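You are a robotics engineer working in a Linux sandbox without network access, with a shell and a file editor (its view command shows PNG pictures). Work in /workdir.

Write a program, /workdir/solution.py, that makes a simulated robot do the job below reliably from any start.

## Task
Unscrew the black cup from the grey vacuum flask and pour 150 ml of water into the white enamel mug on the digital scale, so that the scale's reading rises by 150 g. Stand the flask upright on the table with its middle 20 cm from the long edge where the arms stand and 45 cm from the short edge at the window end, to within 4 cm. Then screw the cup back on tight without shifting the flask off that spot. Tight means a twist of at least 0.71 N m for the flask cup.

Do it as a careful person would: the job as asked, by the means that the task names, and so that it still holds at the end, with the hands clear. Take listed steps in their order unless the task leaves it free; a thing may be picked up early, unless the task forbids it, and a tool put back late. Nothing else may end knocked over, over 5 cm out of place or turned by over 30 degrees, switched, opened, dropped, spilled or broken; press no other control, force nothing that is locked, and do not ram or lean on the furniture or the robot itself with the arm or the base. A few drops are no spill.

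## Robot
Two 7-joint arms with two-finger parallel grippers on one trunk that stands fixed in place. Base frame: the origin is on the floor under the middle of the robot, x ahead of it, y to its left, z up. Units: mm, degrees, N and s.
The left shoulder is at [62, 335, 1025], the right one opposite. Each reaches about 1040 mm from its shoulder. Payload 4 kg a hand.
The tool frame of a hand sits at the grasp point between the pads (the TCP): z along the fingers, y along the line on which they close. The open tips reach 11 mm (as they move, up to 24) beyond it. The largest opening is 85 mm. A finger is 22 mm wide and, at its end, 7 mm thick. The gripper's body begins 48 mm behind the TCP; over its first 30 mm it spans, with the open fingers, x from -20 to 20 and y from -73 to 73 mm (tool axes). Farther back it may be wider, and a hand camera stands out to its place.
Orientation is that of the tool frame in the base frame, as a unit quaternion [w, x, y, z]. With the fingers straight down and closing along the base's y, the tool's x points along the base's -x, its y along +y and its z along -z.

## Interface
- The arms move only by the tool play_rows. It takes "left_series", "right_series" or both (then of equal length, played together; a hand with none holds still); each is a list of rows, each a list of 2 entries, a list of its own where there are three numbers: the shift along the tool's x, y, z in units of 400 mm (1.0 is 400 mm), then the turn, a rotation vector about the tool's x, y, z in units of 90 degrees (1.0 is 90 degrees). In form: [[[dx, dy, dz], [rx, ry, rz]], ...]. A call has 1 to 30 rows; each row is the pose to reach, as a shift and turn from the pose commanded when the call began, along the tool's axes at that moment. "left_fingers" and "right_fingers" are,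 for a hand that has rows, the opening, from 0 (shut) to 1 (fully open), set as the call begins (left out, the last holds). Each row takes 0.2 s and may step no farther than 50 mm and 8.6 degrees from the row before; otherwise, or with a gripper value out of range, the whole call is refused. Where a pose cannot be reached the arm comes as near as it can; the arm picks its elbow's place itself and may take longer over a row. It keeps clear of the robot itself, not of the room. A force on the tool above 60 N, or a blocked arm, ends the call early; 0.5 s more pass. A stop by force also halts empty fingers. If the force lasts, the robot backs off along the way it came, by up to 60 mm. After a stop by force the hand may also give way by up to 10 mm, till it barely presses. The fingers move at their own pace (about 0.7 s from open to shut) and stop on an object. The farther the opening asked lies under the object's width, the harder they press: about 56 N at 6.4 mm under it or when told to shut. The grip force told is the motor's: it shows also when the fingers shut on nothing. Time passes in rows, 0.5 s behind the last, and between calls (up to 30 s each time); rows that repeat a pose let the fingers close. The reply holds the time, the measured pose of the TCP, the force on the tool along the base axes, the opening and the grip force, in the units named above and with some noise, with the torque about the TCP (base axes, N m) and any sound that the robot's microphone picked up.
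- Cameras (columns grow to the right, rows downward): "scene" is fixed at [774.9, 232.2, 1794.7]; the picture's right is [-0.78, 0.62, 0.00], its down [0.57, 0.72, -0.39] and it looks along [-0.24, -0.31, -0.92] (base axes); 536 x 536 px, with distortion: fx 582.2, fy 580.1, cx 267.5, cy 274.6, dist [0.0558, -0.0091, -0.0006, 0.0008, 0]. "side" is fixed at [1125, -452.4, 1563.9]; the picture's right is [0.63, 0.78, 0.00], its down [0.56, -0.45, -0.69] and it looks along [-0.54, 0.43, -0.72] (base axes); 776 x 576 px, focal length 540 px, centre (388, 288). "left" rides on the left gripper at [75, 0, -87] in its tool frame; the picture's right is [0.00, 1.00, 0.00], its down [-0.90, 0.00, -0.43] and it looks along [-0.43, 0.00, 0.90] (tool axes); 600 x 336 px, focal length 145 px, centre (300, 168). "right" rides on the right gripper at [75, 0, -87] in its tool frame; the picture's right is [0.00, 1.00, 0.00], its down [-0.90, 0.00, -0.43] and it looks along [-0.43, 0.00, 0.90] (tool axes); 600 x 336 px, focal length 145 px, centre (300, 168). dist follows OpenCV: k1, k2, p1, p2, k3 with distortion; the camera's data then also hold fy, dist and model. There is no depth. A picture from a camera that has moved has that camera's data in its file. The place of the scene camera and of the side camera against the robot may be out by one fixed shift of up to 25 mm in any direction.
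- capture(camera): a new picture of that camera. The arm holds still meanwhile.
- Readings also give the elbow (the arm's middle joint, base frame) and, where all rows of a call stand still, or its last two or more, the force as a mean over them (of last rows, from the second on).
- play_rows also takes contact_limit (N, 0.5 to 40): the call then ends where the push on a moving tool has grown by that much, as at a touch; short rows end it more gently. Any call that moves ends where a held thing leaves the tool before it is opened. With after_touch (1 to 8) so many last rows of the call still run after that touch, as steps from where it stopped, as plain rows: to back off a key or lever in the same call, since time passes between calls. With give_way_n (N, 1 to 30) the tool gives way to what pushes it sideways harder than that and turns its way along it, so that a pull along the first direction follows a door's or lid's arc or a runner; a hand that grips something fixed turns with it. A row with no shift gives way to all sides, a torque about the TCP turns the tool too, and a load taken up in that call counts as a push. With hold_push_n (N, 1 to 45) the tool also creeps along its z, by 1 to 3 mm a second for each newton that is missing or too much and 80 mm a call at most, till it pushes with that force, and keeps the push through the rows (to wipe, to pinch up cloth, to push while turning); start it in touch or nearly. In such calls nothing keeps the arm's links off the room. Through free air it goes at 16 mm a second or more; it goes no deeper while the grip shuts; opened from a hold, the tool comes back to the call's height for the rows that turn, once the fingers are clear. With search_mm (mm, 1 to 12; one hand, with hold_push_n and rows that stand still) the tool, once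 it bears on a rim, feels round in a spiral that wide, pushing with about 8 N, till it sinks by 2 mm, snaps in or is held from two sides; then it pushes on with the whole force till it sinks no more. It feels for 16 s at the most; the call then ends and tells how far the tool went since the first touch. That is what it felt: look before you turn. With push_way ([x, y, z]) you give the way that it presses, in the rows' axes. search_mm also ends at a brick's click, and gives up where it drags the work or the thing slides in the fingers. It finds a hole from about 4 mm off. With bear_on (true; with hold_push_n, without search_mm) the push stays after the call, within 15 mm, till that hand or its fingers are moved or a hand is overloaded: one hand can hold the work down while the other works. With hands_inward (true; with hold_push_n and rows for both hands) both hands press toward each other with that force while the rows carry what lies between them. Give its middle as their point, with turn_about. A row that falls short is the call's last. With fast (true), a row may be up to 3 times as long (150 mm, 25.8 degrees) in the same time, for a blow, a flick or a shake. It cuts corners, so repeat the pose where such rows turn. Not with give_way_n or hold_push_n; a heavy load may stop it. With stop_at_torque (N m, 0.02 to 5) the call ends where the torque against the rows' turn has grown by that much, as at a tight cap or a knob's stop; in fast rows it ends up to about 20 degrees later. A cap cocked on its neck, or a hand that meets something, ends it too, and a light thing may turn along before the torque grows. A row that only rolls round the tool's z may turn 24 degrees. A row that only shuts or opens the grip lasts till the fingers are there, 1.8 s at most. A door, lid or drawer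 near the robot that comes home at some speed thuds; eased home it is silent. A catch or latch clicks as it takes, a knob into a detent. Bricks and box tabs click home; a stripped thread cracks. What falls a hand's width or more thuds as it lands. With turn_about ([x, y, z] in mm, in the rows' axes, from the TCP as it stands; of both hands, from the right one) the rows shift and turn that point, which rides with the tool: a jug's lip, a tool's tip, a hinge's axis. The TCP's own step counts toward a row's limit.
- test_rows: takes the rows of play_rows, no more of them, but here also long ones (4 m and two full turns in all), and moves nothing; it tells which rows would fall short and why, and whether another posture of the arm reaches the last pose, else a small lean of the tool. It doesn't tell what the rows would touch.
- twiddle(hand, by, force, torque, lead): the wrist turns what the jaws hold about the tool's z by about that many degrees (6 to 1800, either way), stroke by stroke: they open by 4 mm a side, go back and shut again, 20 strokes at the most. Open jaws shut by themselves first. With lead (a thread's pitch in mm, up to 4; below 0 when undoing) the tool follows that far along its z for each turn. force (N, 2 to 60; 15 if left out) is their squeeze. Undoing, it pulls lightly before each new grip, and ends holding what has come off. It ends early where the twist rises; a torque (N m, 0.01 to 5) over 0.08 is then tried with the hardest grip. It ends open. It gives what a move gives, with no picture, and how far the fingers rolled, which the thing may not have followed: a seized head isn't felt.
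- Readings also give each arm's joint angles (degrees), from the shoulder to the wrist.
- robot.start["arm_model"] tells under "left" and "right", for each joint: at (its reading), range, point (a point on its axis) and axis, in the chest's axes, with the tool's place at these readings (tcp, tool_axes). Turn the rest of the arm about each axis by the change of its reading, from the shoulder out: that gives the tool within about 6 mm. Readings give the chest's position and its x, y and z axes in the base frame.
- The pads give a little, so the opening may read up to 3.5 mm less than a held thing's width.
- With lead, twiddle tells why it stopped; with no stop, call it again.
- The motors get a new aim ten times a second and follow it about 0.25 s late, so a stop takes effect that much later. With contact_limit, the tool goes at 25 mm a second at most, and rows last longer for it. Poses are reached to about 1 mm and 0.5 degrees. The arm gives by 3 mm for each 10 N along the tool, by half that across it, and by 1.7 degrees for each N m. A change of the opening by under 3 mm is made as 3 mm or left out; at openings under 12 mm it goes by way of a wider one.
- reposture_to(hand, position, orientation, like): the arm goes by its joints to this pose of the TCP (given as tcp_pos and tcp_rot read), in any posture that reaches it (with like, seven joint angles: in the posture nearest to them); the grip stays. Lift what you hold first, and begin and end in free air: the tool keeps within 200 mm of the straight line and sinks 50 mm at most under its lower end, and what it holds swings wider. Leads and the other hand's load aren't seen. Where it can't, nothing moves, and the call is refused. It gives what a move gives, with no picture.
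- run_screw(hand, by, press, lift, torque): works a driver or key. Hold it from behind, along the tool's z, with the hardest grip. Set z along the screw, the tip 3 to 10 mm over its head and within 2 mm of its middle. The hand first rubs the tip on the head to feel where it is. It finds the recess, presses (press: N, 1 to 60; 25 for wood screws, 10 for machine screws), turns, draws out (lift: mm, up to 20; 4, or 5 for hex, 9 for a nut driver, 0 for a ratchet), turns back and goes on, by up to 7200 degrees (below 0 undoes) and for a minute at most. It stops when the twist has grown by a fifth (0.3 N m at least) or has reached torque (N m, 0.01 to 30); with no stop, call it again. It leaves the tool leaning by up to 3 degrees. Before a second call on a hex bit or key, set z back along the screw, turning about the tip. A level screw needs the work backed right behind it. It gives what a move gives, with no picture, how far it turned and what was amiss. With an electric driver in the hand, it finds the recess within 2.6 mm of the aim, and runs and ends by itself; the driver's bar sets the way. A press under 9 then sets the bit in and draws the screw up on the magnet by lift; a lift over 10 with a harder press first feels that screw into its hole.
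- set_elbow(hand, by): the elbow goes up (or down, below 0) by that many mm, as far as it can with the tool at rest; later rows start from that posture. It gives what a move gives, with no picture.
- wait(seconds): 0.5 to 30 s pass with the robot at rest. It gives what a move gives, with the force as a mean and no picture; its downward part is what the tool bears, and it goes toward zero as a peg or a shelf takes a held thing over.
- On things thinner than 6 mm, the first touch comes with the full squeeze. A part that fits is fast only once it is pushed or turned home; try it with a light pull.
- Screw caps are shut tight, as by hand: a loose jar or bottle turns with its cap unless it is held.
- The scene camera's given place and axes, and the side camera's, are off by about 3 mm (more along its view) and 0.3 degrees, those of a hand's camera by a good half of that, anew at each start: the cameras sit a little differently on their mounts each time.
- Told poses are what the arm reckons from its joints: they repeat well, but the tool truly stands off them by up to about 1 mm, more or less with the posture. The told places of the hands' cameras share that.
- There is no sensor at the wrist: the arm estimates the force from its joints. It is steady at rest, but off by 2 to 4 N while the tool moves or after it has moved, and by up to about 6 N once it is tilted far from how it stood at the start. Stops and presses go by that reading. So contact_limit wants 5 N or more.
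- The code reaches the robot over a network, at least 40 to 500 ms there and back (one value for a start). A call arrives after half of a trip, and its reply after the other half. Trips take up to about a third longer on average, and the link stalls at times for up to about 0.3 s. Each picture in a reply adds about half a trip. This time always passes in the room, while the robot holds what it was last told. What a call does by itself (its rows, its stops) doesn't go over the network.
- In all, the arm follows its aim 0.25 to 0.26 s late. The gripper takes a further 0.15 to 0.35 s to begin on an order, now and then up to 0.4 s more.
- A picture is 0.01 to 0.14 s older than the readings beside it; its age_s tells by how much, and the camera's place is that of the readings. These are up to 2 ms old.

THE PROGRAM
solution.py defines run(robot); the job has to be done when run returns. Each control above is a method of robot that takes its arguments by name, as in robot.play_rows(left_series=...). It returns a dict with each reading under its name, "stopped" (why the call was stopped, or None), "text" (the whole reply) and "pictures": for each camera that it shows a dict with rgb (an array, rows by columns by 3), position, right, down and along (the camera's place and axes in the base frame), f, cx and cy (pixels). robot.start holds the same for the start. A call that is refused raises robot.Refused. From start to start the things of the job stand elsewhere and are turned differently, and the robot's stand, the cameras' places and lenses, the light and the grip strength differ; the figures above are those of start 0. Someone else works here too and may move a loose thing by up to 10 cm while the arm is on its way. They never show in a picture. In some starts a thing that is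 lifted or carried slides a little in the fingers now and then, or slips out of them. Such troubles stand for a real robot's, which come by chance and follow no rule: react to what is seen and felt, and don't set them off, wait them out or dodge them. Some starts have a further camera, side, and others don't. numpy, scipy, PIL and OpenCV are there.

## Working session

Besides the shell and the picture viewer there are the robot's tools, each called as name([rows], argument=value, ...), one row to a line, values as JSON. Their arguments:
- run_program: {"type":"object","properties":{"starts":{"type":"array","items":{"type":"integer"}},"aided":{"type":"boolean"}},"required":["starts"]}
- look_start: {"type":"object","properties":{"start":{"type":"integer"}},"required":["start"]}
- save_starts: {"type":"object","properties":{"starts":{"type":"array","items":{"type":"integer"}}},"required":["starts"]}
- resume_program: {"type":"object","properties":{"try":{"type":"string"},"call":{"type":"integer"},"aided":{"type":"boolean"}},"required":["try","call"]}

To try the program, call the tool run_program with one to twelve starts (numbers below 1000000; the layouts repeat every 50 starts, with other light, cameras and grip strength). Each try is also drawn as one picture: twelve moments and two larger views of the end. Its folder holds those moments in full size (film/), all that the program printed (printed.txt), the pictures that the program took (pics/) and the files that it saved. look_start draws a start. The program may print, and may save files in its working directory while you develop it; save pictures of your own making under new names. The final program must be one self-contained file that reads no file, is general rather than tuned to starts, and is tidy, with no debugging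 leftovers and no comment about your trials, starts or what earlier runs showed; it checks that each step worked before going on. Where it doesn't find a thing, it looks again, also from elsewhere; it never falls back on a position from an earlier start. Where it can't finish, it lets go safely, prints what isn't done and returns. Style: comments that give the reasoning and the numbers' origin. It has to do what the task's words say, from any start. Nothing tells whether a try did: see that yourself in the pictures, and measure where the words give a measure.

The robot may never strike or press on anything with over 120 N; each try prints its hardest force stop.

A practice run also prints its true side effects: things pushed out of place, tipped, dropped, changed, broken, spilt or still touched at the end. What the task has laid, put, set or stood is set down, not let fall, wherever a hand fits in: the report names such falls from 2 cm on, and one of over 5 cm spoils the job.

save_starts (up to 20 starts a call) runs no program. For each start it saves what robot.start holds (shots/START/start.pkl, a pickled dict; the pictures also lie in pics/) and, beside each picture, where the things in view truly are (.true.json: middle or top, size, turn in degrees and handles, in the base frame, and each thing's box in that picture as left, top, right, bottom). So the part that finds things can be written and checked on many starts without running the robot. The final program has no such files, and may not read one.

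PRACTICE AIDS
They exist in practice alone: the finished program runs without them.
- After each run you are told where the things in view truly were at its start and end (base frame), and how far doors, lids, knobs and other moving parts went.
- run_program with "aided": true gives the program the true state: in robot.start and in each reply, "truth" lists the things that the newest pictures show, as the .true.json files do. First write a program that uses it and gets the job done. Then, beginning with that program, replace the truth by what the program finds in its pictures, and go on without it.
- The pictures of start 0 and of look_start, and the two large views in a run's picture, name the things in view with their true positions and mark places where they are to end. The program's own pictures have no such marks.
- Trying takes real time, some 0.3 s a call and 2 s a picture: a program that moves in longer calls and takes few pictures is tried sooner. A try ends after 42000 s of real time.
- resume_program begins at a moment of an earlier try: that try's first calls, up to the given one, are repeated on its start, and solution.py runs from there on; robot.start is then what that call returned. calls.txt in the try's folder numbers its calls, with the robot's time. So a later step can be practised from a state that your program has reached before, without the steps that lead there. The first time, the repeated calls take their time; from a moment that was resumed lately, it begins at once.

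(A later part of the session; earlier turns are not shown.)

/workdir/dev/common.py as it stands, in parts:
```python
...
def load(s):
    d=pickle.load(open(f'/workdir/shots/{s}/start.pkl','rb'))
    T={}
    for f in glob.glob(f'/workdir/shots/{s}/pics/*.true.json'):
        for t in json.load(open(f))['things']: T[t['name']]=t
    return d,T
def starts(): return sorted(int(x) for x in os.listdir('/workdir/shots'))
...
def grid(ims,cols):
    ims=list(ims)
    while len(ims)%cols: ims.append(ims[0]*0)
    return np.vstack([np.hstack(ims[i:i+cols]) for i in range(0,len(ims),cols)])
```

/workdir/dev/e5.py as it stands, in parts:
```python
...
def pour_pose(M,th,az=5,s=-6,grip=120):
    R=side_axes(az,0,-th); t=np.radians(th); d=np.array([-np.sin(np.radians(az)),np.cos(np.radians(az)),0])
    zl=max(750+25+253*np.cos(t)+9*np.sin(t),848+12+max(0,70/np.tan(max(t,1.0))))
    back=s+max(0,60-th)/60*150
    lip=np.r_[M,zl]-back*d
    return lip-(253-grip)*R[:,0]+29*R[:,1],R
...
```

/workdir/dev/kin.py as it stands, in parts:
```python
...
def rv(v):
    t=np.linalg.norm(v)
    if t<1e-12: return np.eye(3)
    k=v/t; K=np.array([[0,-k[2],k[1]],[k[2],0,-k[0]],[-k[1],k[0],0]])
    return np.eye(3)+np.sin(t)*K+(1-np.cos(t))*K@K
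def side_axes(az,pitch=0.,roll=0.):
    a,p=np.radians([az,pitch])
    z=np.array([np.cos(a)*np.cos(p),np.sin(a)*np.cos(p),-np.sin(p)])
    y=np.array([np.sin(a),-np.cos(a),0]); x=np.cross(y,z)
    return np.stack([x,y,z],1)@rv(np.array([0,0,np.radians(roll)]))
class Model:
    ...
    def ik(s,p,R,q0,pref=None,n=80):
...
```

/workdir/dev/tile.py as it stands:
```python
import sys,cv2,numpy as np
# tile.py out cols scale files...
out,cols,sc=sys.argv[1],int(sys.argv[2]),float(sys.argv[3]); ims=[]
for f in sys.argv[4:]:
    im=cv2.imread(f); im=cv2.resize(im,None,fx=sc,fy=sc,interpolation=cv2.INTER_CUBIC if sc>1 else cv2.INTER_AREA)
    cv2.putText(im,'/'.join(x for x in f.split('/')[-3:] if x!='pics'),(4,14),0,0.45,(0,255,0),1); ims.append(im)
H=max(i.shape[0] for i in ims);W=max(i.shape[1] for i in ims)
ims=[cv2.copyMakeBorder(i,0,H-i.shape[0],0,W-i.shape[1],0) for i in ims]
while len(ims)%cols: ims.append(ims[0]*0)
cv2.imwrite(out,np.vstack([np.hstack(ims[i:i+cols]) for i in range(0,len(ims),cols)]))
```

```bash
cd /workdir && python3 -c "
import sys; sys.path.insert(0,'dev')
from common import *
for s in starts():
    d,T=load(s); C=np.array(T['work table front']['top'][:2])+[-160,-500]
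    print(s,C,np.round(np.array(T['vacuum flask']['centre'][:2])-C),np.round(np.array(T['enamel mug']['centre'][:2])-C),end=' | ' if s%2==0 else '\n')
d,T=load(0); print(d['arm_model']['right'],d['arm_model']['left']['range'])
"; grep -h -A1 "repost" runs/008_start2/log.txt | grep -v repost; head -c 1500 runs/008_start2/calls.txt
```

```text
0 [ 600. -550.] [ 51. 468.] [218. 605.] | 1 [ 700. -600.] [ 32. 399.] [218. 605.]
2 [ 650. -600.] [164. 322.] [218. 605.] | 3 [ 650. -550.] [ 63. 390.] [218. 605.]
4 [ 700. -600.] [ 88. 410.] [218. 605.] | 5 [ 650. -550.] [194. 438.] [218. 605.]
6 [ 700. -600.] [ 39. 309.] [218. 605.] | 7 [ 650. -550.] [259. 432.] [218. 605.]
8 [ 600. -550.] [269. 373.] [218. 605.] | 9 [ 650. -600.] [239. 364.] [218. 605.]
10 [ 700. -550.] [104. 468.] [218. 605.] | 11 [ 700. -500.] [101. 337.] [218. 605.]
12 [ 700. -550.] [280. 426.] [218. 605.] | 13 [ 650. -600.] [ 45. 335.] [218. 605.]
14 [ 600. -550.] [ 41. 462.] [218. 605.] | 15 [ 650. -600.] [ 95. 471.] [218. 605.]
16 [ 600. -550.] [ 72. 471.] [218. 605.] | 17 [ 700. -500.] [ 90. 423.] [218. 605.]
18 [ 650. -600.] [242. 339.] [218. 605.] | 19 [ 700. -550.] [148. 384.] [218. 605.]
20 [ 650. -600.] [ 39. 437.] [218. 605.] | 21 [ 700. -550.] [142. 378.] [218. 605.]
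22 [ 700. -600.] [251. 396.] [218. 605.] | 23 [ 650. -550.] [292. 473.] [218. 605.]
24 [ 600. -600.] [ 95. 302.] [218. 605.] | 25 [ 600. -600.] [246. 329.] [218. 605.]
26 [ 650. -600.] [ 51. 376.] [218. 605.] | 27 [ 650. -550.] [211. 405.] [218. 605.]
28 [ 600. -550.] [196. 436.] [218. 605.] | 29 [ 650. -600.] [ 34. 338.] [218. 605.]
30 [ 700. -550.] [218. 363.] [218. 605.] | 31 [ 700. -550.] [ 69. 367.] [218. 605.]
32 [ 700. -600.] [149. 377.] [218. 605.] | 33 [ 600. -550.] [160. 469.] [218. 605.]
34 [ 700. -550.] [ 30. 403.] [218. 605.] | 35 [ 650. -600.] [174. 397.] [218. 605.]
36 [ 600. -600.] [253. 427.] [218. 605.] | 37 [ 650. -550.] [ 50. 425.] [218. 605.]
38 [ 700. -550.] [187. 427.] [218. 605.] | 39 [ 600. -550.] [258. 421.] [218. 605.]
{'at': [-36.19, 20.19, -76.5, 84.81, 19.62, 90.15, 140.63], 'range': [[-175.0, 175.0], [-126.0, 126.0], [-175.0, 175.0], [2.0, 145.0], [-175.0, 175.0], [-117.0, 117.0], [-175.0, 175.0]], 'point': [[60.0, -330.0, -128.4], [56.8, -334.3, 0.0], [111.7, -382.4, 197.4], [166.5, -420.6, 397.0], [323.8, -283.8, 400.2], [405.6, -216.5, 400.6], [405.8, -216.1, 233.2]], 'axis': [[0.0, 0.0, 1.0], [0.5904, 0.8071, 0.0], [-0.2786, 0.2038, -0.9385], [-0.5987, 0.7273, 0.3356], [-0.7731, -0.6342, -0.0047], [-0.6342, 0.7731, -0.0002], [-0.0018, -0.0012, 1.0]], 'slides': [False, False, False, False, False, False, False], 'tcp': [406.0, -215.9, 91.1], 'tool_axes': [[-1.0, 0.0002, -0.0018], [0.0002, 1.0, 0.0012], [0.0018, 0.0012, -1.0]]} [[-175.0, 175.0], [-126.0, 126.0], [-175.0, 175.0], [2.0, 145.0], [-175.0, 175.0], [-117.0, 117.0], [-175.0, 175.0]]
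[-19.71  -0.48  -0.01 103.78 -22.61  47.69  40.72] [-5.1, -0.9, 14.4, 104.2, -22.0, 47.5, 40.1]
[ 21.87   1.42   0.   101.83   1.63  41.78  -2.76] [23.7, 1.4, 1.6, 101.8, 2.1, 42.0, -3.2]
1 6.2 s reposture_to
2 14.6 s reposture_to
3 14.8 s capture
4 15.0 s capture
5 18.5 s play_rows
6 18.6 s capture
7 20.5 s play_rows
8 20.7 s capture
9 22.1 s play_rows
10 22.2 s capture
11 23.6 s play_rows
12 23.7 s capture
13 25.9 s play_rows
14 26.1 s capture
15 27.6 s play_rows
16 27.8 s capture
17 30.0 s play_rows
18 30.1 s capture
19 32.5 s play_rows
20 32.6 s capture
21 34.8 s play_rows
22 35.0 s capture
23 35.9 s play_rows
24 37.9 s play_rows
25 38.1 s capture
26 41.2 s play_rows
27 41.4 s capture
28 43.0 s play_rows
29 43.1 s capture
30 44.9 s play_rows
31 45.0 s capture
32 47.1 s play_rows
33 49.9 s play_rows
34 50.1 s capture
35 51.5 s play_rows
36 53.8 s play_rows
37 55.8 s play_rows
38 58.7 s play_rows
39 60.1 s play_rows
40 62.5 s play_rows
41 64.5 s play_rows
42 67.3 s play_rows
43 68.6 s play_rows
44 71.0 s play_rows
45 73.0 s play_rows
46 75.8 s play_rows
47 77.1 s play_rows
48 77.9 s play_rows
49 79.2 s play_rows
50 81.7 s play_rows
51 83.7 s play_rows
52 86.5 s play_rows
53 87.8 s play_rows
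54 88.7 s play_rows
55 90.0 s play_rows
56 92.4 s play_rows
57 94.3 s play_rows
58 97.2 s play_rows
59 98.5 s play_rows
60 99.3 s play_rows
61 101.0 s play_rows
62 103.4 s play_rows
63 105.4 s play_rows
64 108.2 s play_rows
65 109.5 s play_rows
66 109.6 s capture
67 109.9 s capture
68 112.4 s play_rows
69 112.6 s capture
70 116.5 s play_rows
71 119.1 s play_rows
72 119.3 s capture
73 121.5 s play_rows
74 121.7 s capture
75 123.3 s play_rows
76 123.5 s capture
77 126.4 s p
```

View /workdir/runs/008_start1/film.png

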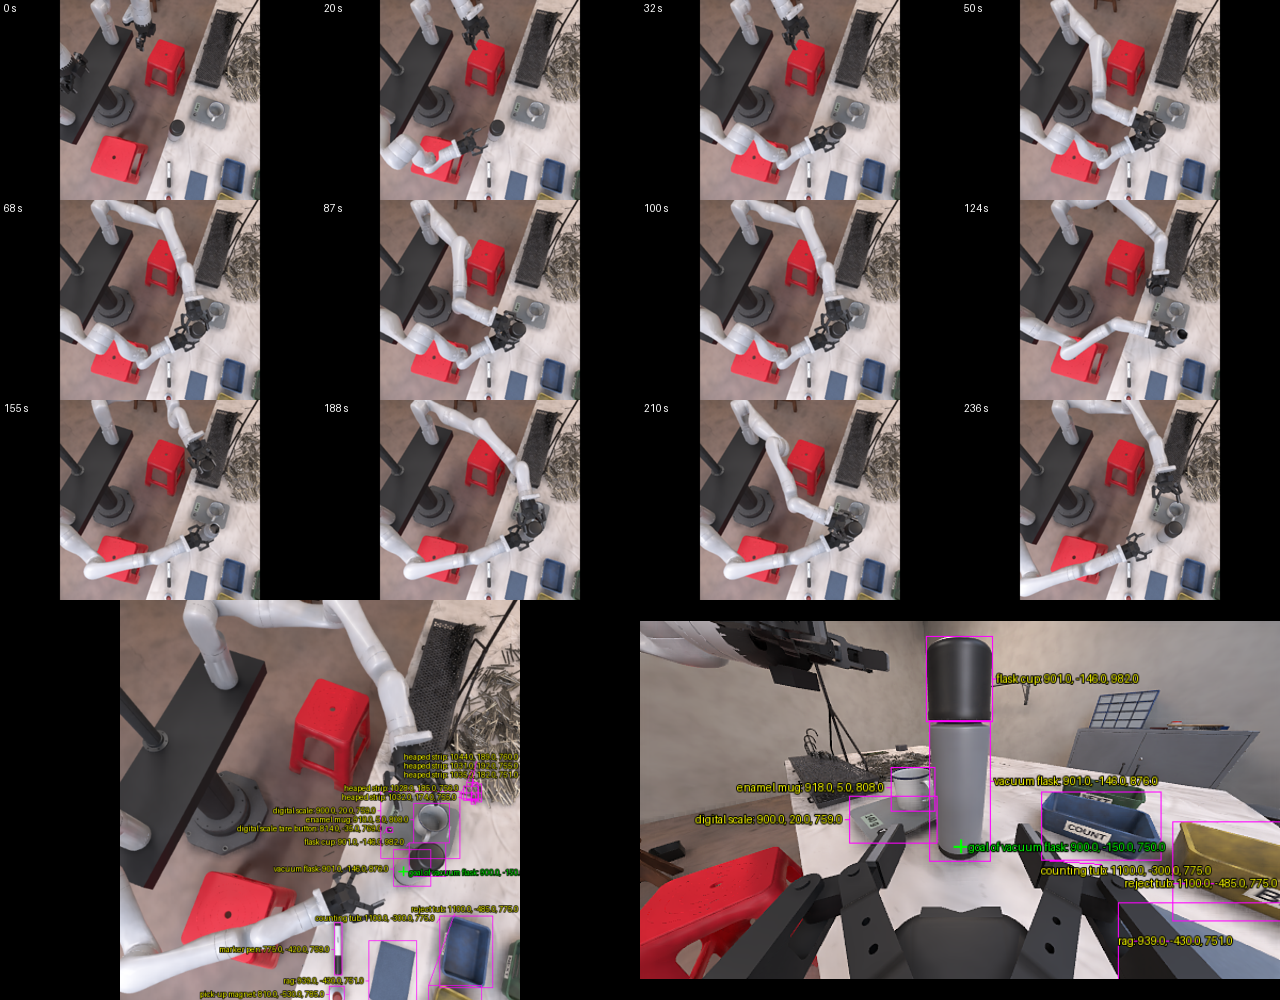

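```bash
cd /workdir && cat > dev/k2.py <<'E'
import sys; sys.path.insert(0,'dev')
from common import *; from kin import *
np.set_printoptions(precision=0,suppress=True,linewidth=200)
exec(open('dev/e5.py').read().split('def run')[0])
d,T=load(0); Z=np.array([0,0,1.])
def path(m,poses,q):
    out=[]
    for (p0,R0,_),(p1,R1,tag) in zip(poses,poses[1:]):
        w=Rot.from_matrix(R0.T@R1).as_rotvec(); mn=999;me=0
        for t in np.linspace(0,1,15)[1:]:
            q,e=m.ik(p0+(p1-p0)*t,R0@rv(w*t),q,n=20); mn=min(mn,abs(q[5])); me=max(me,e)
        out.append(f"   {tag:8s} {q} min|J6| {mn:.0f} err {me:.1f}")
    return out
for C in ([600,-600],[700,-500]):
    C=np.array(C,float); print(C); M=C+[218,605]; D=np.r_[C+[114,620],768]
    m=Model(d,'right'); R=side_axes(45,0)
    P=[(np.array([520,-400,1000.]),side_axes(20,25),'survey')]
    for F in (C+[30,300],C+[290,470]):
        P+=[(np.r_[F,950]-170*R[:,2],R,'pre'),(np.r_[F,870],R,'grip')]
    P+=[(np.r_[C+[130,420],870],R,'work'),(*pour_pose(M,0),'p0'),(*pour_pose(M,50),'p50'),(*pour_pose(M,100),'p100')]
    q,e=m.ik(*P[0][:2],[20,50,0,70,0,-30,0],pref=0); print('   survey',q,e)
    print('\n'.join(path(m,P,q)))
    m=Model(d,'left'); W=np.r_[C+[130,420],982]; G=np.r_[C+[200,450],982]
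    P=[(np.array([520,150,1050.]),side_axes(-20,25),'survey'),(W,side_axes(-60,10),'w-60'),(W,side_axes(0,10),'w0'),(W+75*Z,side_axes(0,10),'up'),(D+[-40,110,290],side_axes(-40,10),'aside')]
    L=side_axes(-65,52); P+=[(D+[-36,77,170]-L@[75,0,-87],L,'read'),P[-1],(G+75*Z,side_axes(0,10),'over'),(G,side_axes(0,10),'g0'),(G,side_axes(-60,10),'g-60')]
    q,e=m.ik(*P[0][:2],[20,50,0,70,0,-30,0],pref=0); print(' L survey',q,e)
    print('\n'.join(path(m,P,q)))
E
python3 dev/k2.py; ls runs/008_start1/pics | head -12; python3 dev/tile.py dev/z.png 2 1 runs/008_start{1,7,23}/pics/00[1-4]_*.png
```

```text
[ 600. -600.]
   survey [-40.  19.   0. 139.  72. -56. -23.] 7.382900991146518e-08
   pre      [-55.  56.  -2. 117.  99. -89.  -7.] min|J6| 60 err 0.0
   grip     [-37.  69. -12. 110.  78. -79.   1.] min|J6| 79 err 0.0
   pre      [-26.  63. -17.  92.  71. -66. -19.] min|J6| 66 err 0.0
   grip     [-10.  80. -18.  62.  66. -55. -25.] min|J6| 55 err 0.0
   work     [-21.  71. -18.  99.  62. -70.  -1.] min|J6| 56 err 0.0
   p0       [ -2.  72. -29.  95.  -3. -75.  28.] min|J6| 70 err 0.0
   p50      [ 13.  69. -11.  93. -12. -74.  64.] min|J6| 74 err 0.0
   p100     [ 26.  65.   7.  94. -20. -68. 101.] min|J6| 68 err 0.0
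 L survey [ 23.   6.  -0. 141.  -5. -32.   3.] 2.152085899941085e-08
   w-60     [ 16.  58. -18.  78.  55. -37. -24.] min|J6| 35 err 0.0
   w0       [ 60.  63.  14.  64. -85. -48.  51.] min|J6| 37 err 0.0
   up       [ 59.  56.  12.  62. -89. -48.  62.] min|J6| 48 err 0.0
   aside    [  1.  32.   1. 118.  48. -58. -23.] min|J6| 39 err 0.0
   read     [ 12.  50.  11.  87. 112. -44. -69.] min|J6| 41 err 0.0
   aside    [ -1.  32.  -2. 118.  48. -57. -21.] min|J6| 40 err 0.0
   over     [ 56.  60.  21.  56. -96. -38.  66.] min|J6| 31 err 0.0
   g0       [ 57.  66.  24.  58. -91. -37.  54.] min|J6| 37 err 0.0
   g-60     [ 14.  63. -13.  64.  71. -38. -44.] min|J6| 26 err 0.0
[ 700. -500.]
   survey [-40.  19.   0. 139.  72. -56. -23.] 7.382900991146518e-08
   pre      [-38.  56.  -8. 116.  80. -82.  -6.] min|J6| 59 err 0.0
   grip     [-21.  70. -15.  98.  63. -72.  -4.] min|J6| 72 err 0.0
   pre      [-12.  69. -17.  72.  65. -56. -27.] min|J6| 56 err 0.0
   grip     [  6.  98.  -8.   9.  77. -41. -63.] min|J6| 41 err 0.0
   work     [ -8.  76. -20.  78.  55. -58.  -9.] min|J6| 43 err 0.0
   p0       [ 13.  78. -22.  63. -14. -56.  30.] min|J6| 56 err 0.0
   p50      [ 24.  78.  -4.  60. -25. -52.  71.] min|J6| 52 err 0.0
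   p100     [ 33.  75.  13.  60. -35. -45. 113.] min|J6| 45 err 0.0
 L survey [ 23.   6.  -0. 141.  -5. -32.   3.] 2.152085899941085e-08
   w-60     [  7.  64. -14.  61.  80. -42. -50.] min|J6| 35 err 0.0
   w0       [ 52.  63.  23.  66. -75. -34.  40.] min|J6| 32 err 0.0
   up       [ 51.  56.  22.  65. -83. -32.  54.] min|J6| 32 err 0.0
   aside    [-17.  42.  -9.  96.  69. -52. -37.] min|J6| 28 err 0.0
   read     [  1.  61.  11.  60. 124. -58. -80.] min|J6| 48 err 0.0
   aside    [-19.  42. -12.  96.  69. -50. -36.] min|J6| 47 err 0.0
   over     [  49.   64.   37.   53. -104.  -19.   65.] min|J6| 13 err 0.0
   g0       [ 52.  72.  47.  55. -97. -16.  46.] min|J6| 16 err 0.0
   g-60     [  7.  74. -10.  37.  94. -46. -72.] min|J6| 9 err 0.0
000_left.json
000_left.png
000_right.json
000_right.png
000_scene.json
000_scene.png
000_side.json
000_side.png
005_right.json
005_right.png
006_left.json
006_left.png[ WARN:0@0.007] global loadsave.cpp:275 findDecoder imread_('runs/008_start1/pics/00[1-4]_*.png'): can't open/read file: check file path/integrity
Traceback (most recent call last):
  File "/workdir/dev/tile.py", line 5, in <module>
    im=cv2.imread(f); im=cv2.resize(im,None,fx=sc,fy=sc,interpolation=cv2.INTER_CUBIC if sc>1 else cv2.INTER_AREA)
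                         ~~~~~~~~~~^^^^^^^^^^^^^^^^^^^^^^^^^^^^^^^^^^^^^^^^^^^^^^^^^^^^^^^^^^^^^^^^^^^^^^^^^^^^^^^
cv2.error: OpenCV(4.12.0) /io/opencv/modules/imgproc/src/resize.cpp:4208: error: (-215:Assertion failed) !ssize.empty() in function 'resize'
```

View /workdir/dev/z.png

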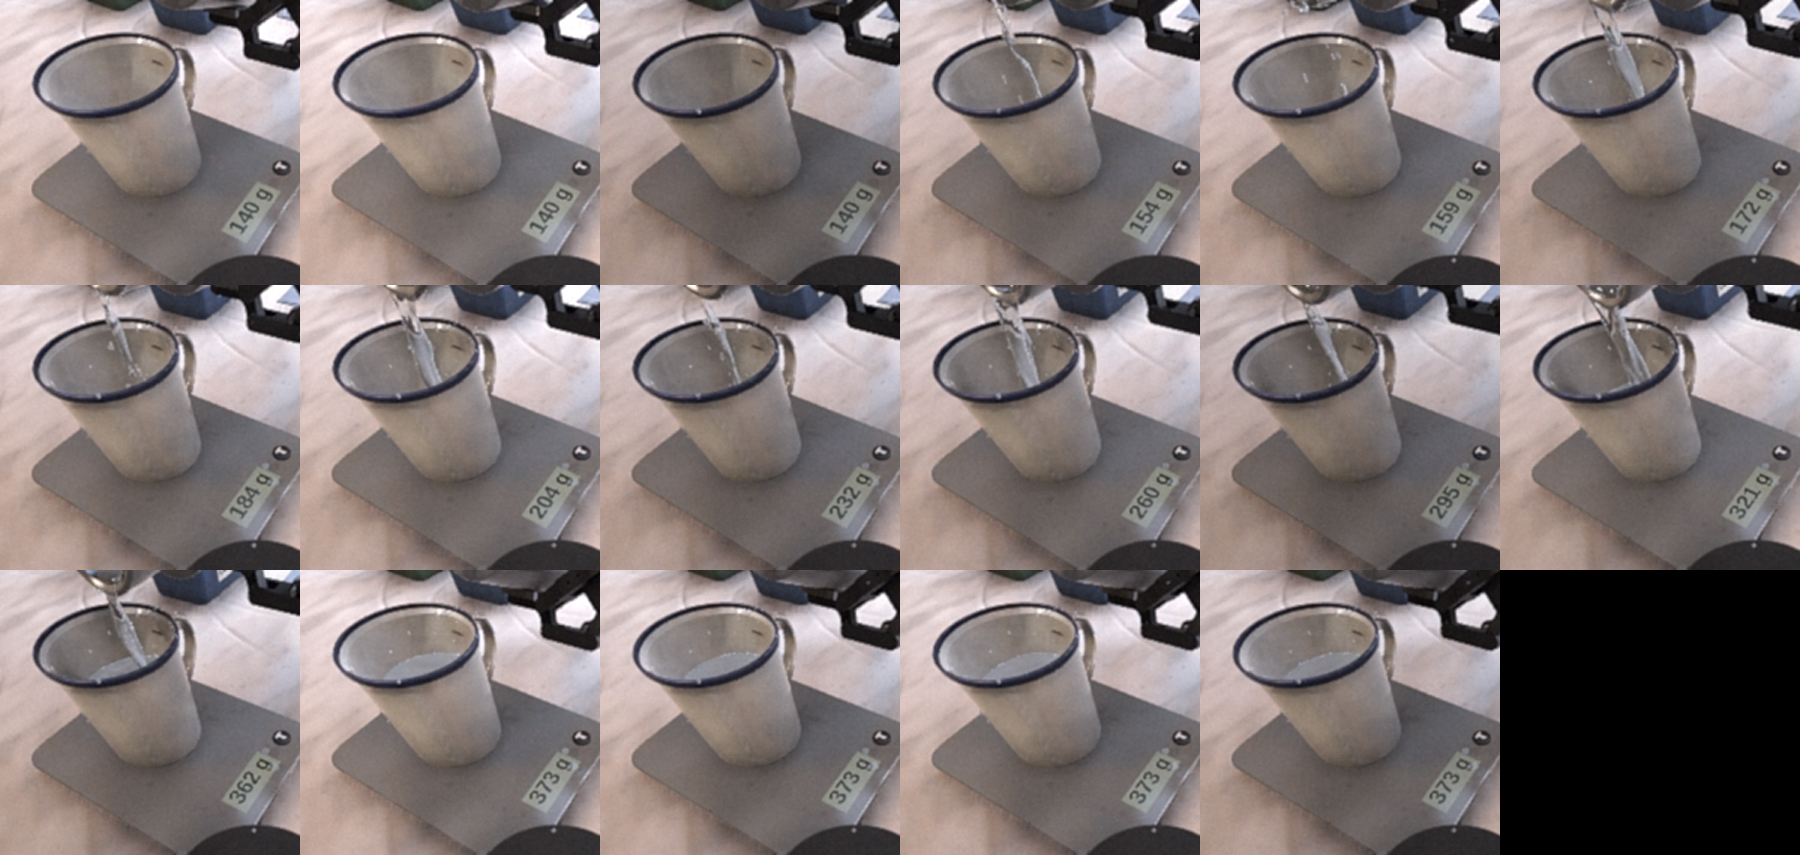

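```bash
cd /workdir && cat >> dev/common.py <<'E'
def frames(run):
    "list of (meta, path) of a run's captures"
    ps=[p for p in sorted(glob.glob(f'{run}/pics/*.png'),key=lambda p:int(os.path.basename(p).split('_')[0])) if not os.path.basename(p).startswith('000')]
    ms=[json.loads(l) for l in open(f'{run}/meta.jsonl')]
    return list(zip(ms,ps))
def pick(run,tag,cam=None,k=0):
    L=[(m,p) for m,p in frames(run) if m['tag']==tag and (cam is None or m['cam']==cam)]
    return L[k]
E
python3 -c "
import sys; sys.path.insert(0,'dev')
from common import *
ims=[]
for s in (1,7,23):
    for c in ('left','right'): ims.append(cv2.imread(pick(f'runs/008_start{s}','survey',c)[1]))
    ims.append(cv2.imread(pick(f'runs/008_start{s}','pre170')[1]))
cv2.imwrite('dev/z.png',grid(ims,3))
r='runs/008_start7'
ims=[cv2.imread(pick(r,*a)[1]) for a in [('pre75',),('pre35',),('gripped',),('cup150',),('cup70',),('cup0',),('free','left'),('free','right'),('off',),('mugview',),('read',),('tilted',),('aside',),('over',),('seat40',)]]
cv2.imwrite('dev/z2.png',grid(ims,3))
"
```

```text
(no output)
```

View /workdir/dev/z.png

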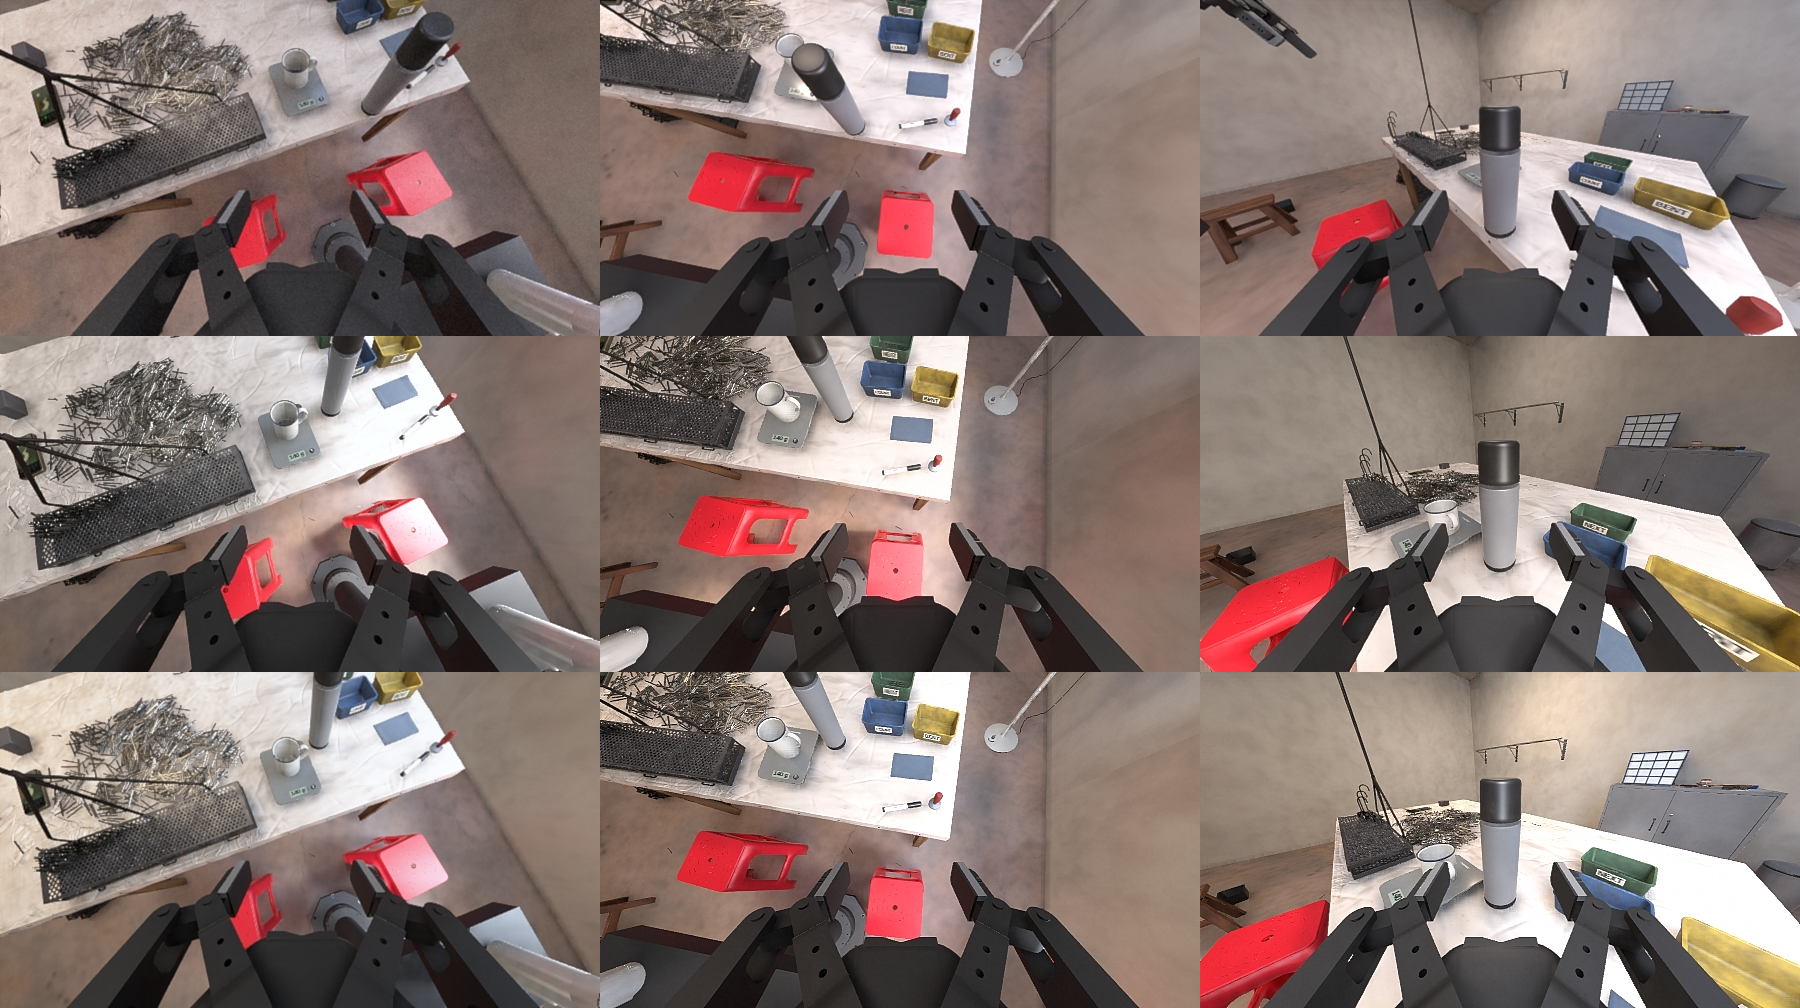

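View /workdir/dev/z2.png

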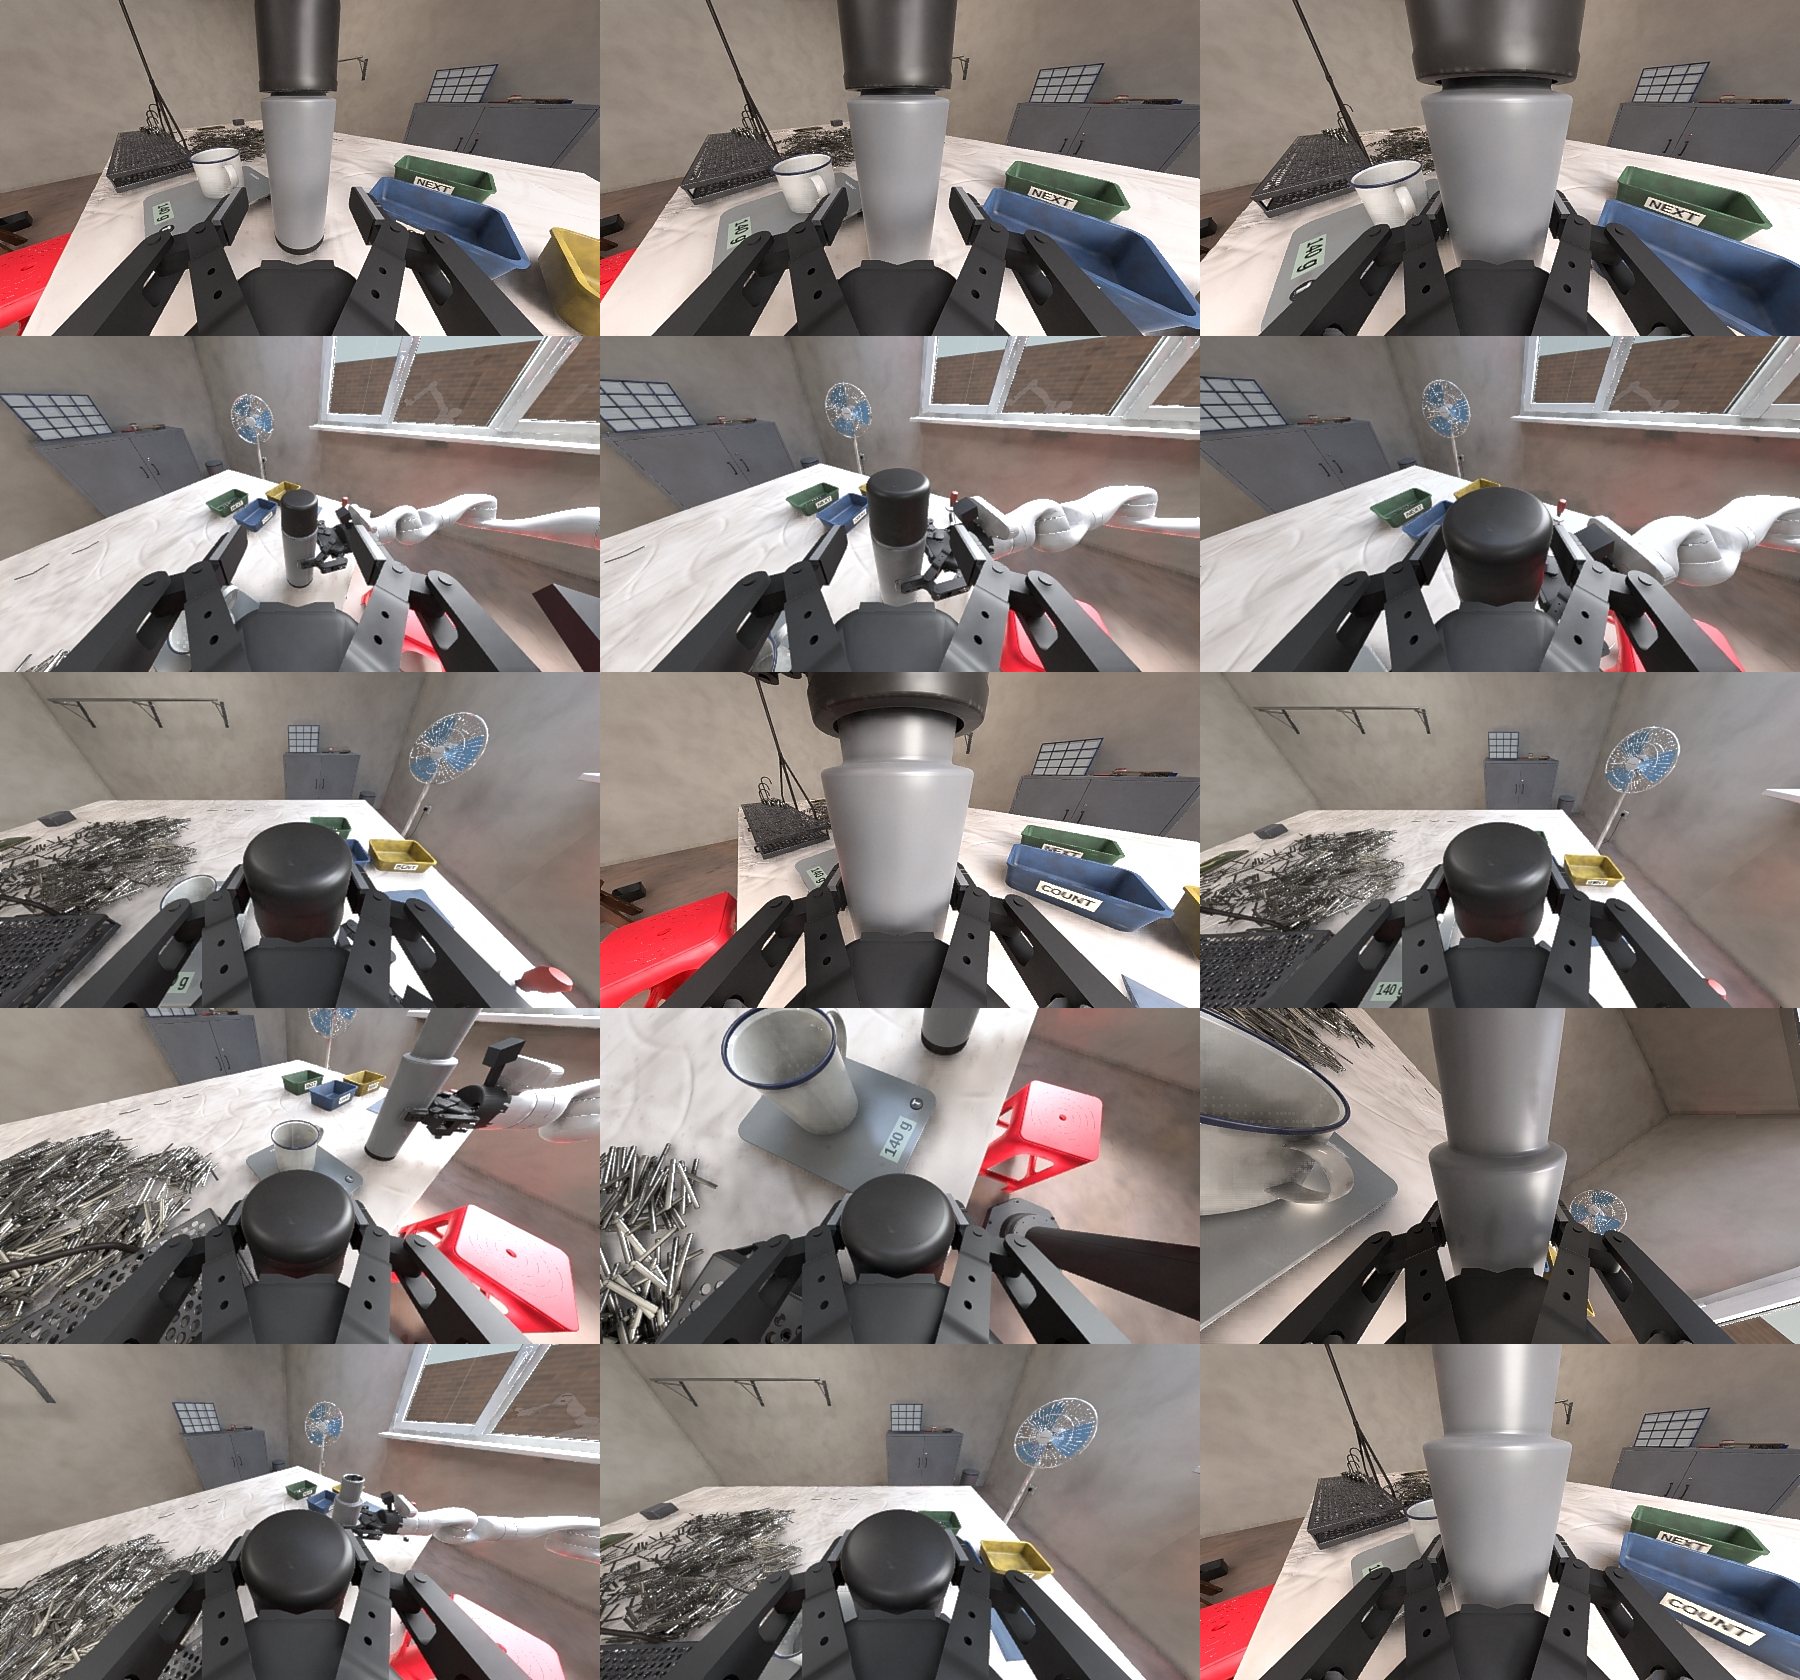

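```bash
cd /workdir && python3 -c "
import sys; sys.path.insert(0,'dev')
from common import *; from kin import *
np.set_printoptions(precision=0,suppress=True,linewidth=200)
def inh(m,h,n):
    if n not in m['truth']: return None
    q=m[h+'_tcp_rot']; R=Rot.from_quat([*q[1:],q[0]]).as_matrix()
    return ','.join(f'{v:.0f}' for v in R.T@(np.array(m['truth'][n]['centre'])-m[h+'_tcp_pos']))
for s in (1,2,3,4,6,7,9,12,14,17,22,23):
    F=frames(f'runs/008_start{s}')
    print(s,'FL',*[f\"{m['tag'][:4]}:{inh(m,'right','vacuum flask')}\" for m,p in F if m['tag'] in('gripped','lifted','carried','tilted')])
    print('   CUP',*[f\"{m['tag'][:4]}:{inh(m,'left','flask cup')}\" for m,p in F if m['cam']=='left' and m['tag'] in('free','off','mugview','read','aside','over')])
print(pick('runs/008_start7','tilted')[0])
"; grep -A40 "seat-5" runs/008_start4/log.txt | tail -n +4 | cut -c1-190 | head -0; tail -n 32 runs/008_start4/log.txt | sed 's/p=\[[^]]*\] dp/dp/' | cut -c1-200
```

```text
1 FL grip:6,-1,1 lift:6,-1,1 carr:6,-1,1 grip:7,-1,1 lift:6,-1,-1 tilt:7,-2,-1 tilt:7,-1,-2 carr:0,-1,-2 grip:7,-1,-0
   CUP free:-1,0,1 off:-16,1,2 mugv:-15,0,3 read:-16,1,3 read:-17,-0,3 asid:-18,0,2 over:-18,0,2
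2 FL grip:7,0,0 lift:7,-1,0 carr:6,0,-0 grip:8,0,-0 lift:7,-1,-1 tilt:7,-0,-0 tilt:7,-0,-1 carr:7,0,-1 grip:-102,47,111
   CUP free:1,-0,2 off:-3,-1,-2 mugv:-4,-1,-2 read:-4,-1,-3 read:-4,-1,-3 asid:-3,-0,-3 over:-3,-1,-2
3 FL grip:7,0,0 lift:6,-0,-0 carr:6,0,-0 grip:7,-0,0 lift:7,1,1 tilt:6,0,1 tilt:6,0,1 carr:7,0,0 grip:-30,-1,-13
   CUP free:-1,0,1 off:-0,0,1 mugv:-1,1,1 read:-0,0,1 read:-1,-0,2 asid:-2,0,1 over:-1,1,1
4 FL grip:7,0,-0 lift:7,0,-0 carr:7,0,-0 grip:6,-0,-0 lift:6,-0,-4 tilt:5,0,-4 tilt:5,-0,-4 carr:6,1,-4 grip:7,0,-0
   CUP free:-1,0,1 off:-1,0,1 mugv:-1,1,1 read:-1,0,2 read:-1,0,1 asid:-1,1,1 over:-1,0,1
6 FL grip:7,0,0 lift:6,0,0 carr:6,0,-1 grip:7,-0,-0 lift:7,1,-2 tilt:2,1,-2 tilt:1,1,-2 carr:2,-0,-2 grip:6,0,-0
   CUP free:-1,-0,1 off:-1,-0,2 mugv:1,1,0 read:-1,-0,1 read:-1,0,1 asid:-1,0,-2 over:-8,0,-4
7 FL grip:8,0,0 lift:8,-1,0 carr:7,-1,0 grip:7,-0,0 lift:-14,-0,-3 tilt:-15,0,-3 tilt:-15,0,-3 carr:-14,-0,-2 grip:7,-0,1
   CUP free:0,-0,1 off:0,-0,2 mugv:-7,-0,-5 read:-10,0,-6 read:-11,0,-6 asid:-10,1,-6 over:-11,-0,-7
9 FL grip:7,-0,-0 lift:6,-1,1 carr:6,-1,1 grip:7,-0,-0 lift:7,-1,-2 tilt:-25,-1,-12 tilt:-25,-2,-12 carr:-21,1,-12 grip:-24,1,-13
   CUP free:0,0,-4 off:0,-1,-4 mugv:1,-0,-4 read:1,0,-4 read:1,0,-5 asid:0,-0,-4 over:-0,0,-5
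12 FL grip:8,-1,0 lift:7,-1,-1 carr:-28,-1,13 grip:7,-1,2 lift:6,-1,1 tilt:6,-0,0 tilt:6,-1,0 carr:6,-1,1 grip:7,-2,0
   CUP free:-1,0,1 off:-1,-0,1 mugv:-2,-0,0 read:-1,-1,-0 read:-2,-1,0 asid:-1,-1,0 over:-1,0,-0
14 FL grip:6,-0,0 lift:6,0,0 carr:7,0,0 grip:6,-0,0 lift:-14,-1,-1 tilt:-14,0,-0 tilt:-14,-0,-0 carr:-14,-1,-1 grip:7,-0,0
   CUP free:-1,1,-0 off:-1,1,-0 mugv:-0,0,1 read:-1,0,-1 read:-1,0,-1 asid:-1,0,-0 over:-1,0,-1
17 FL grip:7,-0,0 lift:6,-1,0 carr:6,-1,1 grip:8,-0,-0 lift:-14,-0,-1 tilt:-15,-0,-1 tilt:-15,-1,-1 carr:-15,1,-1 grip:-23,-0,-7
   CUP free:0,1,0 off:1,1,1 mugv:-1,1,2 read:0,0,1 read:0,0,1 asid:-0,-0,2 over:0,1,1
22 FL grip:7,0,-0 lift:6,1,-1 carr:6,-0,-0 grip:7,0,-0 lift:7,0,-0 tilt:7,1,0 tilt:7,0,0 carr:8,-0,0 grip:7,1,0
   CUP free:-1,-0,2 off:-1,0,2 mugv:-1,-1,1 read:-1,1,2 read:-0,0,1 asid:-0,-0,1 over:-0,-0,2
23 FL grip:7,0,0 lift:7,0,1 carr:7,0,0 grip:7,-0,1 lift:6,0,2 tilt:7,1,1 tilt:7,0,1 carr:6,1,1 grip:-102,95,98
   CUP free:1,-0,3 off:1,-1,2 mugv:1,-0,2 read:0,-0,2 read:0,-0,1 asid:-0,-1,1 over:-0,0,0
{'cam': 'right', 'tag': 'tilted', 'truth': {'vacuum flask': {'name': 'vacuum flask', 'centre': [878.0, -99.0, 874.0], 'size': [76.0, 76.0, 253.0], 'yaw': -14.0, 'tilt': 48, 'foot_top_z': [751.0, 997.0]}, 'enamel mug': {'name': 'enamel mug', 'centre': [868.0, 55.0, 808.0], 'size': [118.0, 86.0, 80.0], 'yaw': -90.0, 'tilt': 0, 'foot_top_z': [768.0, 848.0], 'handles': [[868.0, -2.0, 819.0]]}, 'flask cup': {'name': 'flask cup', 'centre': [720.0, 163.0, 822.0], 'size': [74.0, 72.0, 66.0], 'yaw': 15.0, 'tilt': 39, 'foot_top_z': [769.0, 875.0]}, 'digital scale': {'name': 'digital scale', 'centre': [850.0, 70.0, 759.0], 'size': [170.0, 220.0, 18.0], 'yaw': -90.0, 'tilt': 0, 'foot_top_z': [750.0, 768.0]}}, 'left_tcp_pos': [725.5, 152.1, 823.5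], 'left_tcp_rot': [0.176, 0.798, -0.506, 0.275], 'left_opening': 71.8, 'right_tcp_pos': [880.5, -87.6, 884.0], 'right_tcp_rot': [0.257, 0.635, 0.314, 0.658], 'right_opening': 71.8}
168 t=332.6 more left dp=[ 3.7  1.4 -0.2] dr=[-0.3   0.1   3.06] F=[-6.4, -6.2, 2.9] T=[0.51, 0.28, 2.39] o=71.4 g=46.4 
168 t=332.6     right dp=[3.4 0.3 0.3] dr=[-0.35  0.64 -5.41] F=[2.0, 6.1, 3.8] T=[-0.46, 0.1, -1.65] o=74.1 g=54.7 
   SEE screw wall 622 flask [900.0, -153.0, 877.0] y-24 t0; k cup [901.0, -153.0, 982.0] y45 t0;
170 t=336.1 grip left dp=[ 3.   2.3 -0.3] dr=[-0.52 -0.02  2.36] F=[-1.5, -1.9, -0.5] T=[0.48, 0.1, 0.3] o=85.1 g=0.1 
171 t=340.2 back left dp=[-1.1 -0.8 -0.7] dr=[-0.06  0.14  0.25] F=[-0.2, -4.0, 0.7] T=[0.34, 0.36, 0.75] o=85.1 g=0.0 
172 t=342.5 grip left dp=[-1.1 -0.6  0.4] dr=[0.03 0.14 0.32] F=[-1.6, -2.2, 1.7] T=[0.42, 0.54, 0.78] o=73.0 g=54.0 
172 t=342.5     right dp=[ 1.8 -0.7  0.1] dr=[-0.43  0.61 -2.72] F=[-0.2, 0.0, 4.2] T=[-0.72, 0.24, -0.06] o=74.1 g=55.3 
173 t=343.9 turn left dp=[-1.7  -1.1   5.29] dr=[-0.3   0.06 57.83] F=[-3.6, 0.2, 0.6] T=[0.74, 0.68, -0.74] o=73.0 g=53.8 ['stopped in row 2 (left hand): the torque grew by the amount asked; the comm
173 t=343.9     right dp=[ 1.2 -1.7 -0.1] dr=[-0.68  0.59 -3.13] F=[0.0, -2.7, 4.9] T=[-0.85, 0.24, 0.76] o=73.7 g=55.2 ['stopped in row 2 (left hand): the torque grew by the amount asked; the command
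   SEE screw wall 641 flask [899.0, -154.0, 877.0] y-26 t0; k cup [899.0, -154.0, 982.0] y44 t0;
175 t=346.1 more left dp=[-0.5  1.9 -0.3] dr=[-0.08 -0.34  2.73] F=[2.2, -5.4, 0.3] T=[0.07, -0.12, 1.7] o=73.0 g=53.8 
175 t=346.1     right dp=[1.2 0.6 0.1] dr=[-0.47  0.51 -5.39] F=[-4.1, 1.9, 2.8] T=[-0.59, 0.23, -1.04] o=73.7 g=54.6 
   SEE screw wall 645 flask [899.0, -152.0, 877.0] y-29 t0; k cup [899.0, -153.0, 982.0] y43 t0;
177 t=348.2 more left dp=[-1.   0.  -0.3] dr=[-0.15 -0.14  2.17] F=[0.1, -5.5, 0.1] T=[0.39, 0.16, 1.36] o=73.0 g=53.9 
177 t=348.2     right dp=[2.2 0.  0. ] dr=[-0.7   0.41 -5.31] F=[-1.6, 3.8, 3.3] T=[-0.71, 0.13, -0.93] o=73.3 g=54.7 
   SEE screw wall 649 flask [898.0, -155.0, 877.0] y-33 t0; k cup [898.0, -154.0, 982.0] y38 t0;
179 t=350.4 more left dp=[-0.8  1.  -0.2] dr=[-0.07  0.04  2.17] F=[-3.7, -4.9, 2.6] T=[0.39, 0.58, 1.73] o=73.0 g=53.5 
179 t=350.4     right dp=[1.9 0.6 0.2] dr=[-0.55  0.47 -5.16] F=[-2.0, 4.2, 3.1] T=[-0.54, 0.26, -1.1] o=71.8 g=54.7 
   SEE screw wall 653 flask [898.0, -154.0, 877.0] y-37 t0; k cup [898.0, -154.0, 982.0] y34 t0;
181 t=352.6 more left dp=[-1.   1.4 -0.3] dr=[-0.27 -0.06  3.15] F=[-2.4, -6.0, 1.2] T=[0.3, 0.59, 1.75] o=73.0 g=53.2 
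181 t=352.6     right dp=[1.8 0.3 0.2] dr=[-0.67  0.34 -6.  ] F=[-2.2, 3.1, 3.8] T=[-0.47, 0.28, -1.12] o=71.8 g=53.7 
   SEE screw wall 658 flask [898.0, -154.0, 877.0] y-38 t0; k cup [898.0, -154.0, 982.0] y32 t0;
183 t=354.7 more left dp=[-0.2  1.9  0.1] dr=[-0.24 -0.17  4.02] F=[-0.2, -9.6, 1.7] T=[0.4, 0.22, 2.71] o=72.6 g=51.5 
183 t=354.7     right dp=[1.8 0.6 0.2] dr=[-0.7   0.41 -6.85] F=[-3.3, 6.1, 3.7] T=[-0.64, 0.25, -2.02] o=71.8 g=53.8 
   SEE screw wall 663 flask [898.0, -154.0, 877.0] y-39 t0; k cup [898.0, -153.0, 982.0] y30 t0;
185 t=357.1 grip left dp=[ 0.3  1.4 -0.3] dr=[0.21 0.02 1.19] F=[-1.1, -2.4, 0.2] T=[0.43, 0.2, 0.55] o=84.7 g=0.1 
186 t=359.4  left dp=[-0.48 -0.52 -0.77] dr=[0.2  0.04 1.01] F=[-1.5, -2.9, 0.7] T=[0.56, 0.28, 0.6] o=84.7 g=0.0 
   SEE tight wall 671 flask [898.0, -155.0, 877.0] y-36 t0; k cup [898.0, -155.0, 982.0] y33 t0;
   SEE tight wall 673 flask [898.0, -155.0, 877.0] y-36 t0; k cup [898.0, -155.0, 982.0] y33 t0;
189 t=362.8 grip right dp=[ 1.4 -0.6  0.1] dr=[-0.53  0.66 -4.21] F=[-2.4, 1.3, 3.0] T=[-0.82, 0.25, -0.21] o=85.1 g=0.1 
190 t=365.0  right dp=[-4.88  6.02  1.5 ] dr=[-0.57  0.73 -4.18] F=[-1.0, 1.0, 4.1] T=[-0.85, 0.38, -0.11] o=85.1 g=0.0 
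   SEE end wall 679 flask [897.0, -155.0, 876.0] y-36 t0; k cup [897.0, -155.0, 982.0] y33 t0;
```

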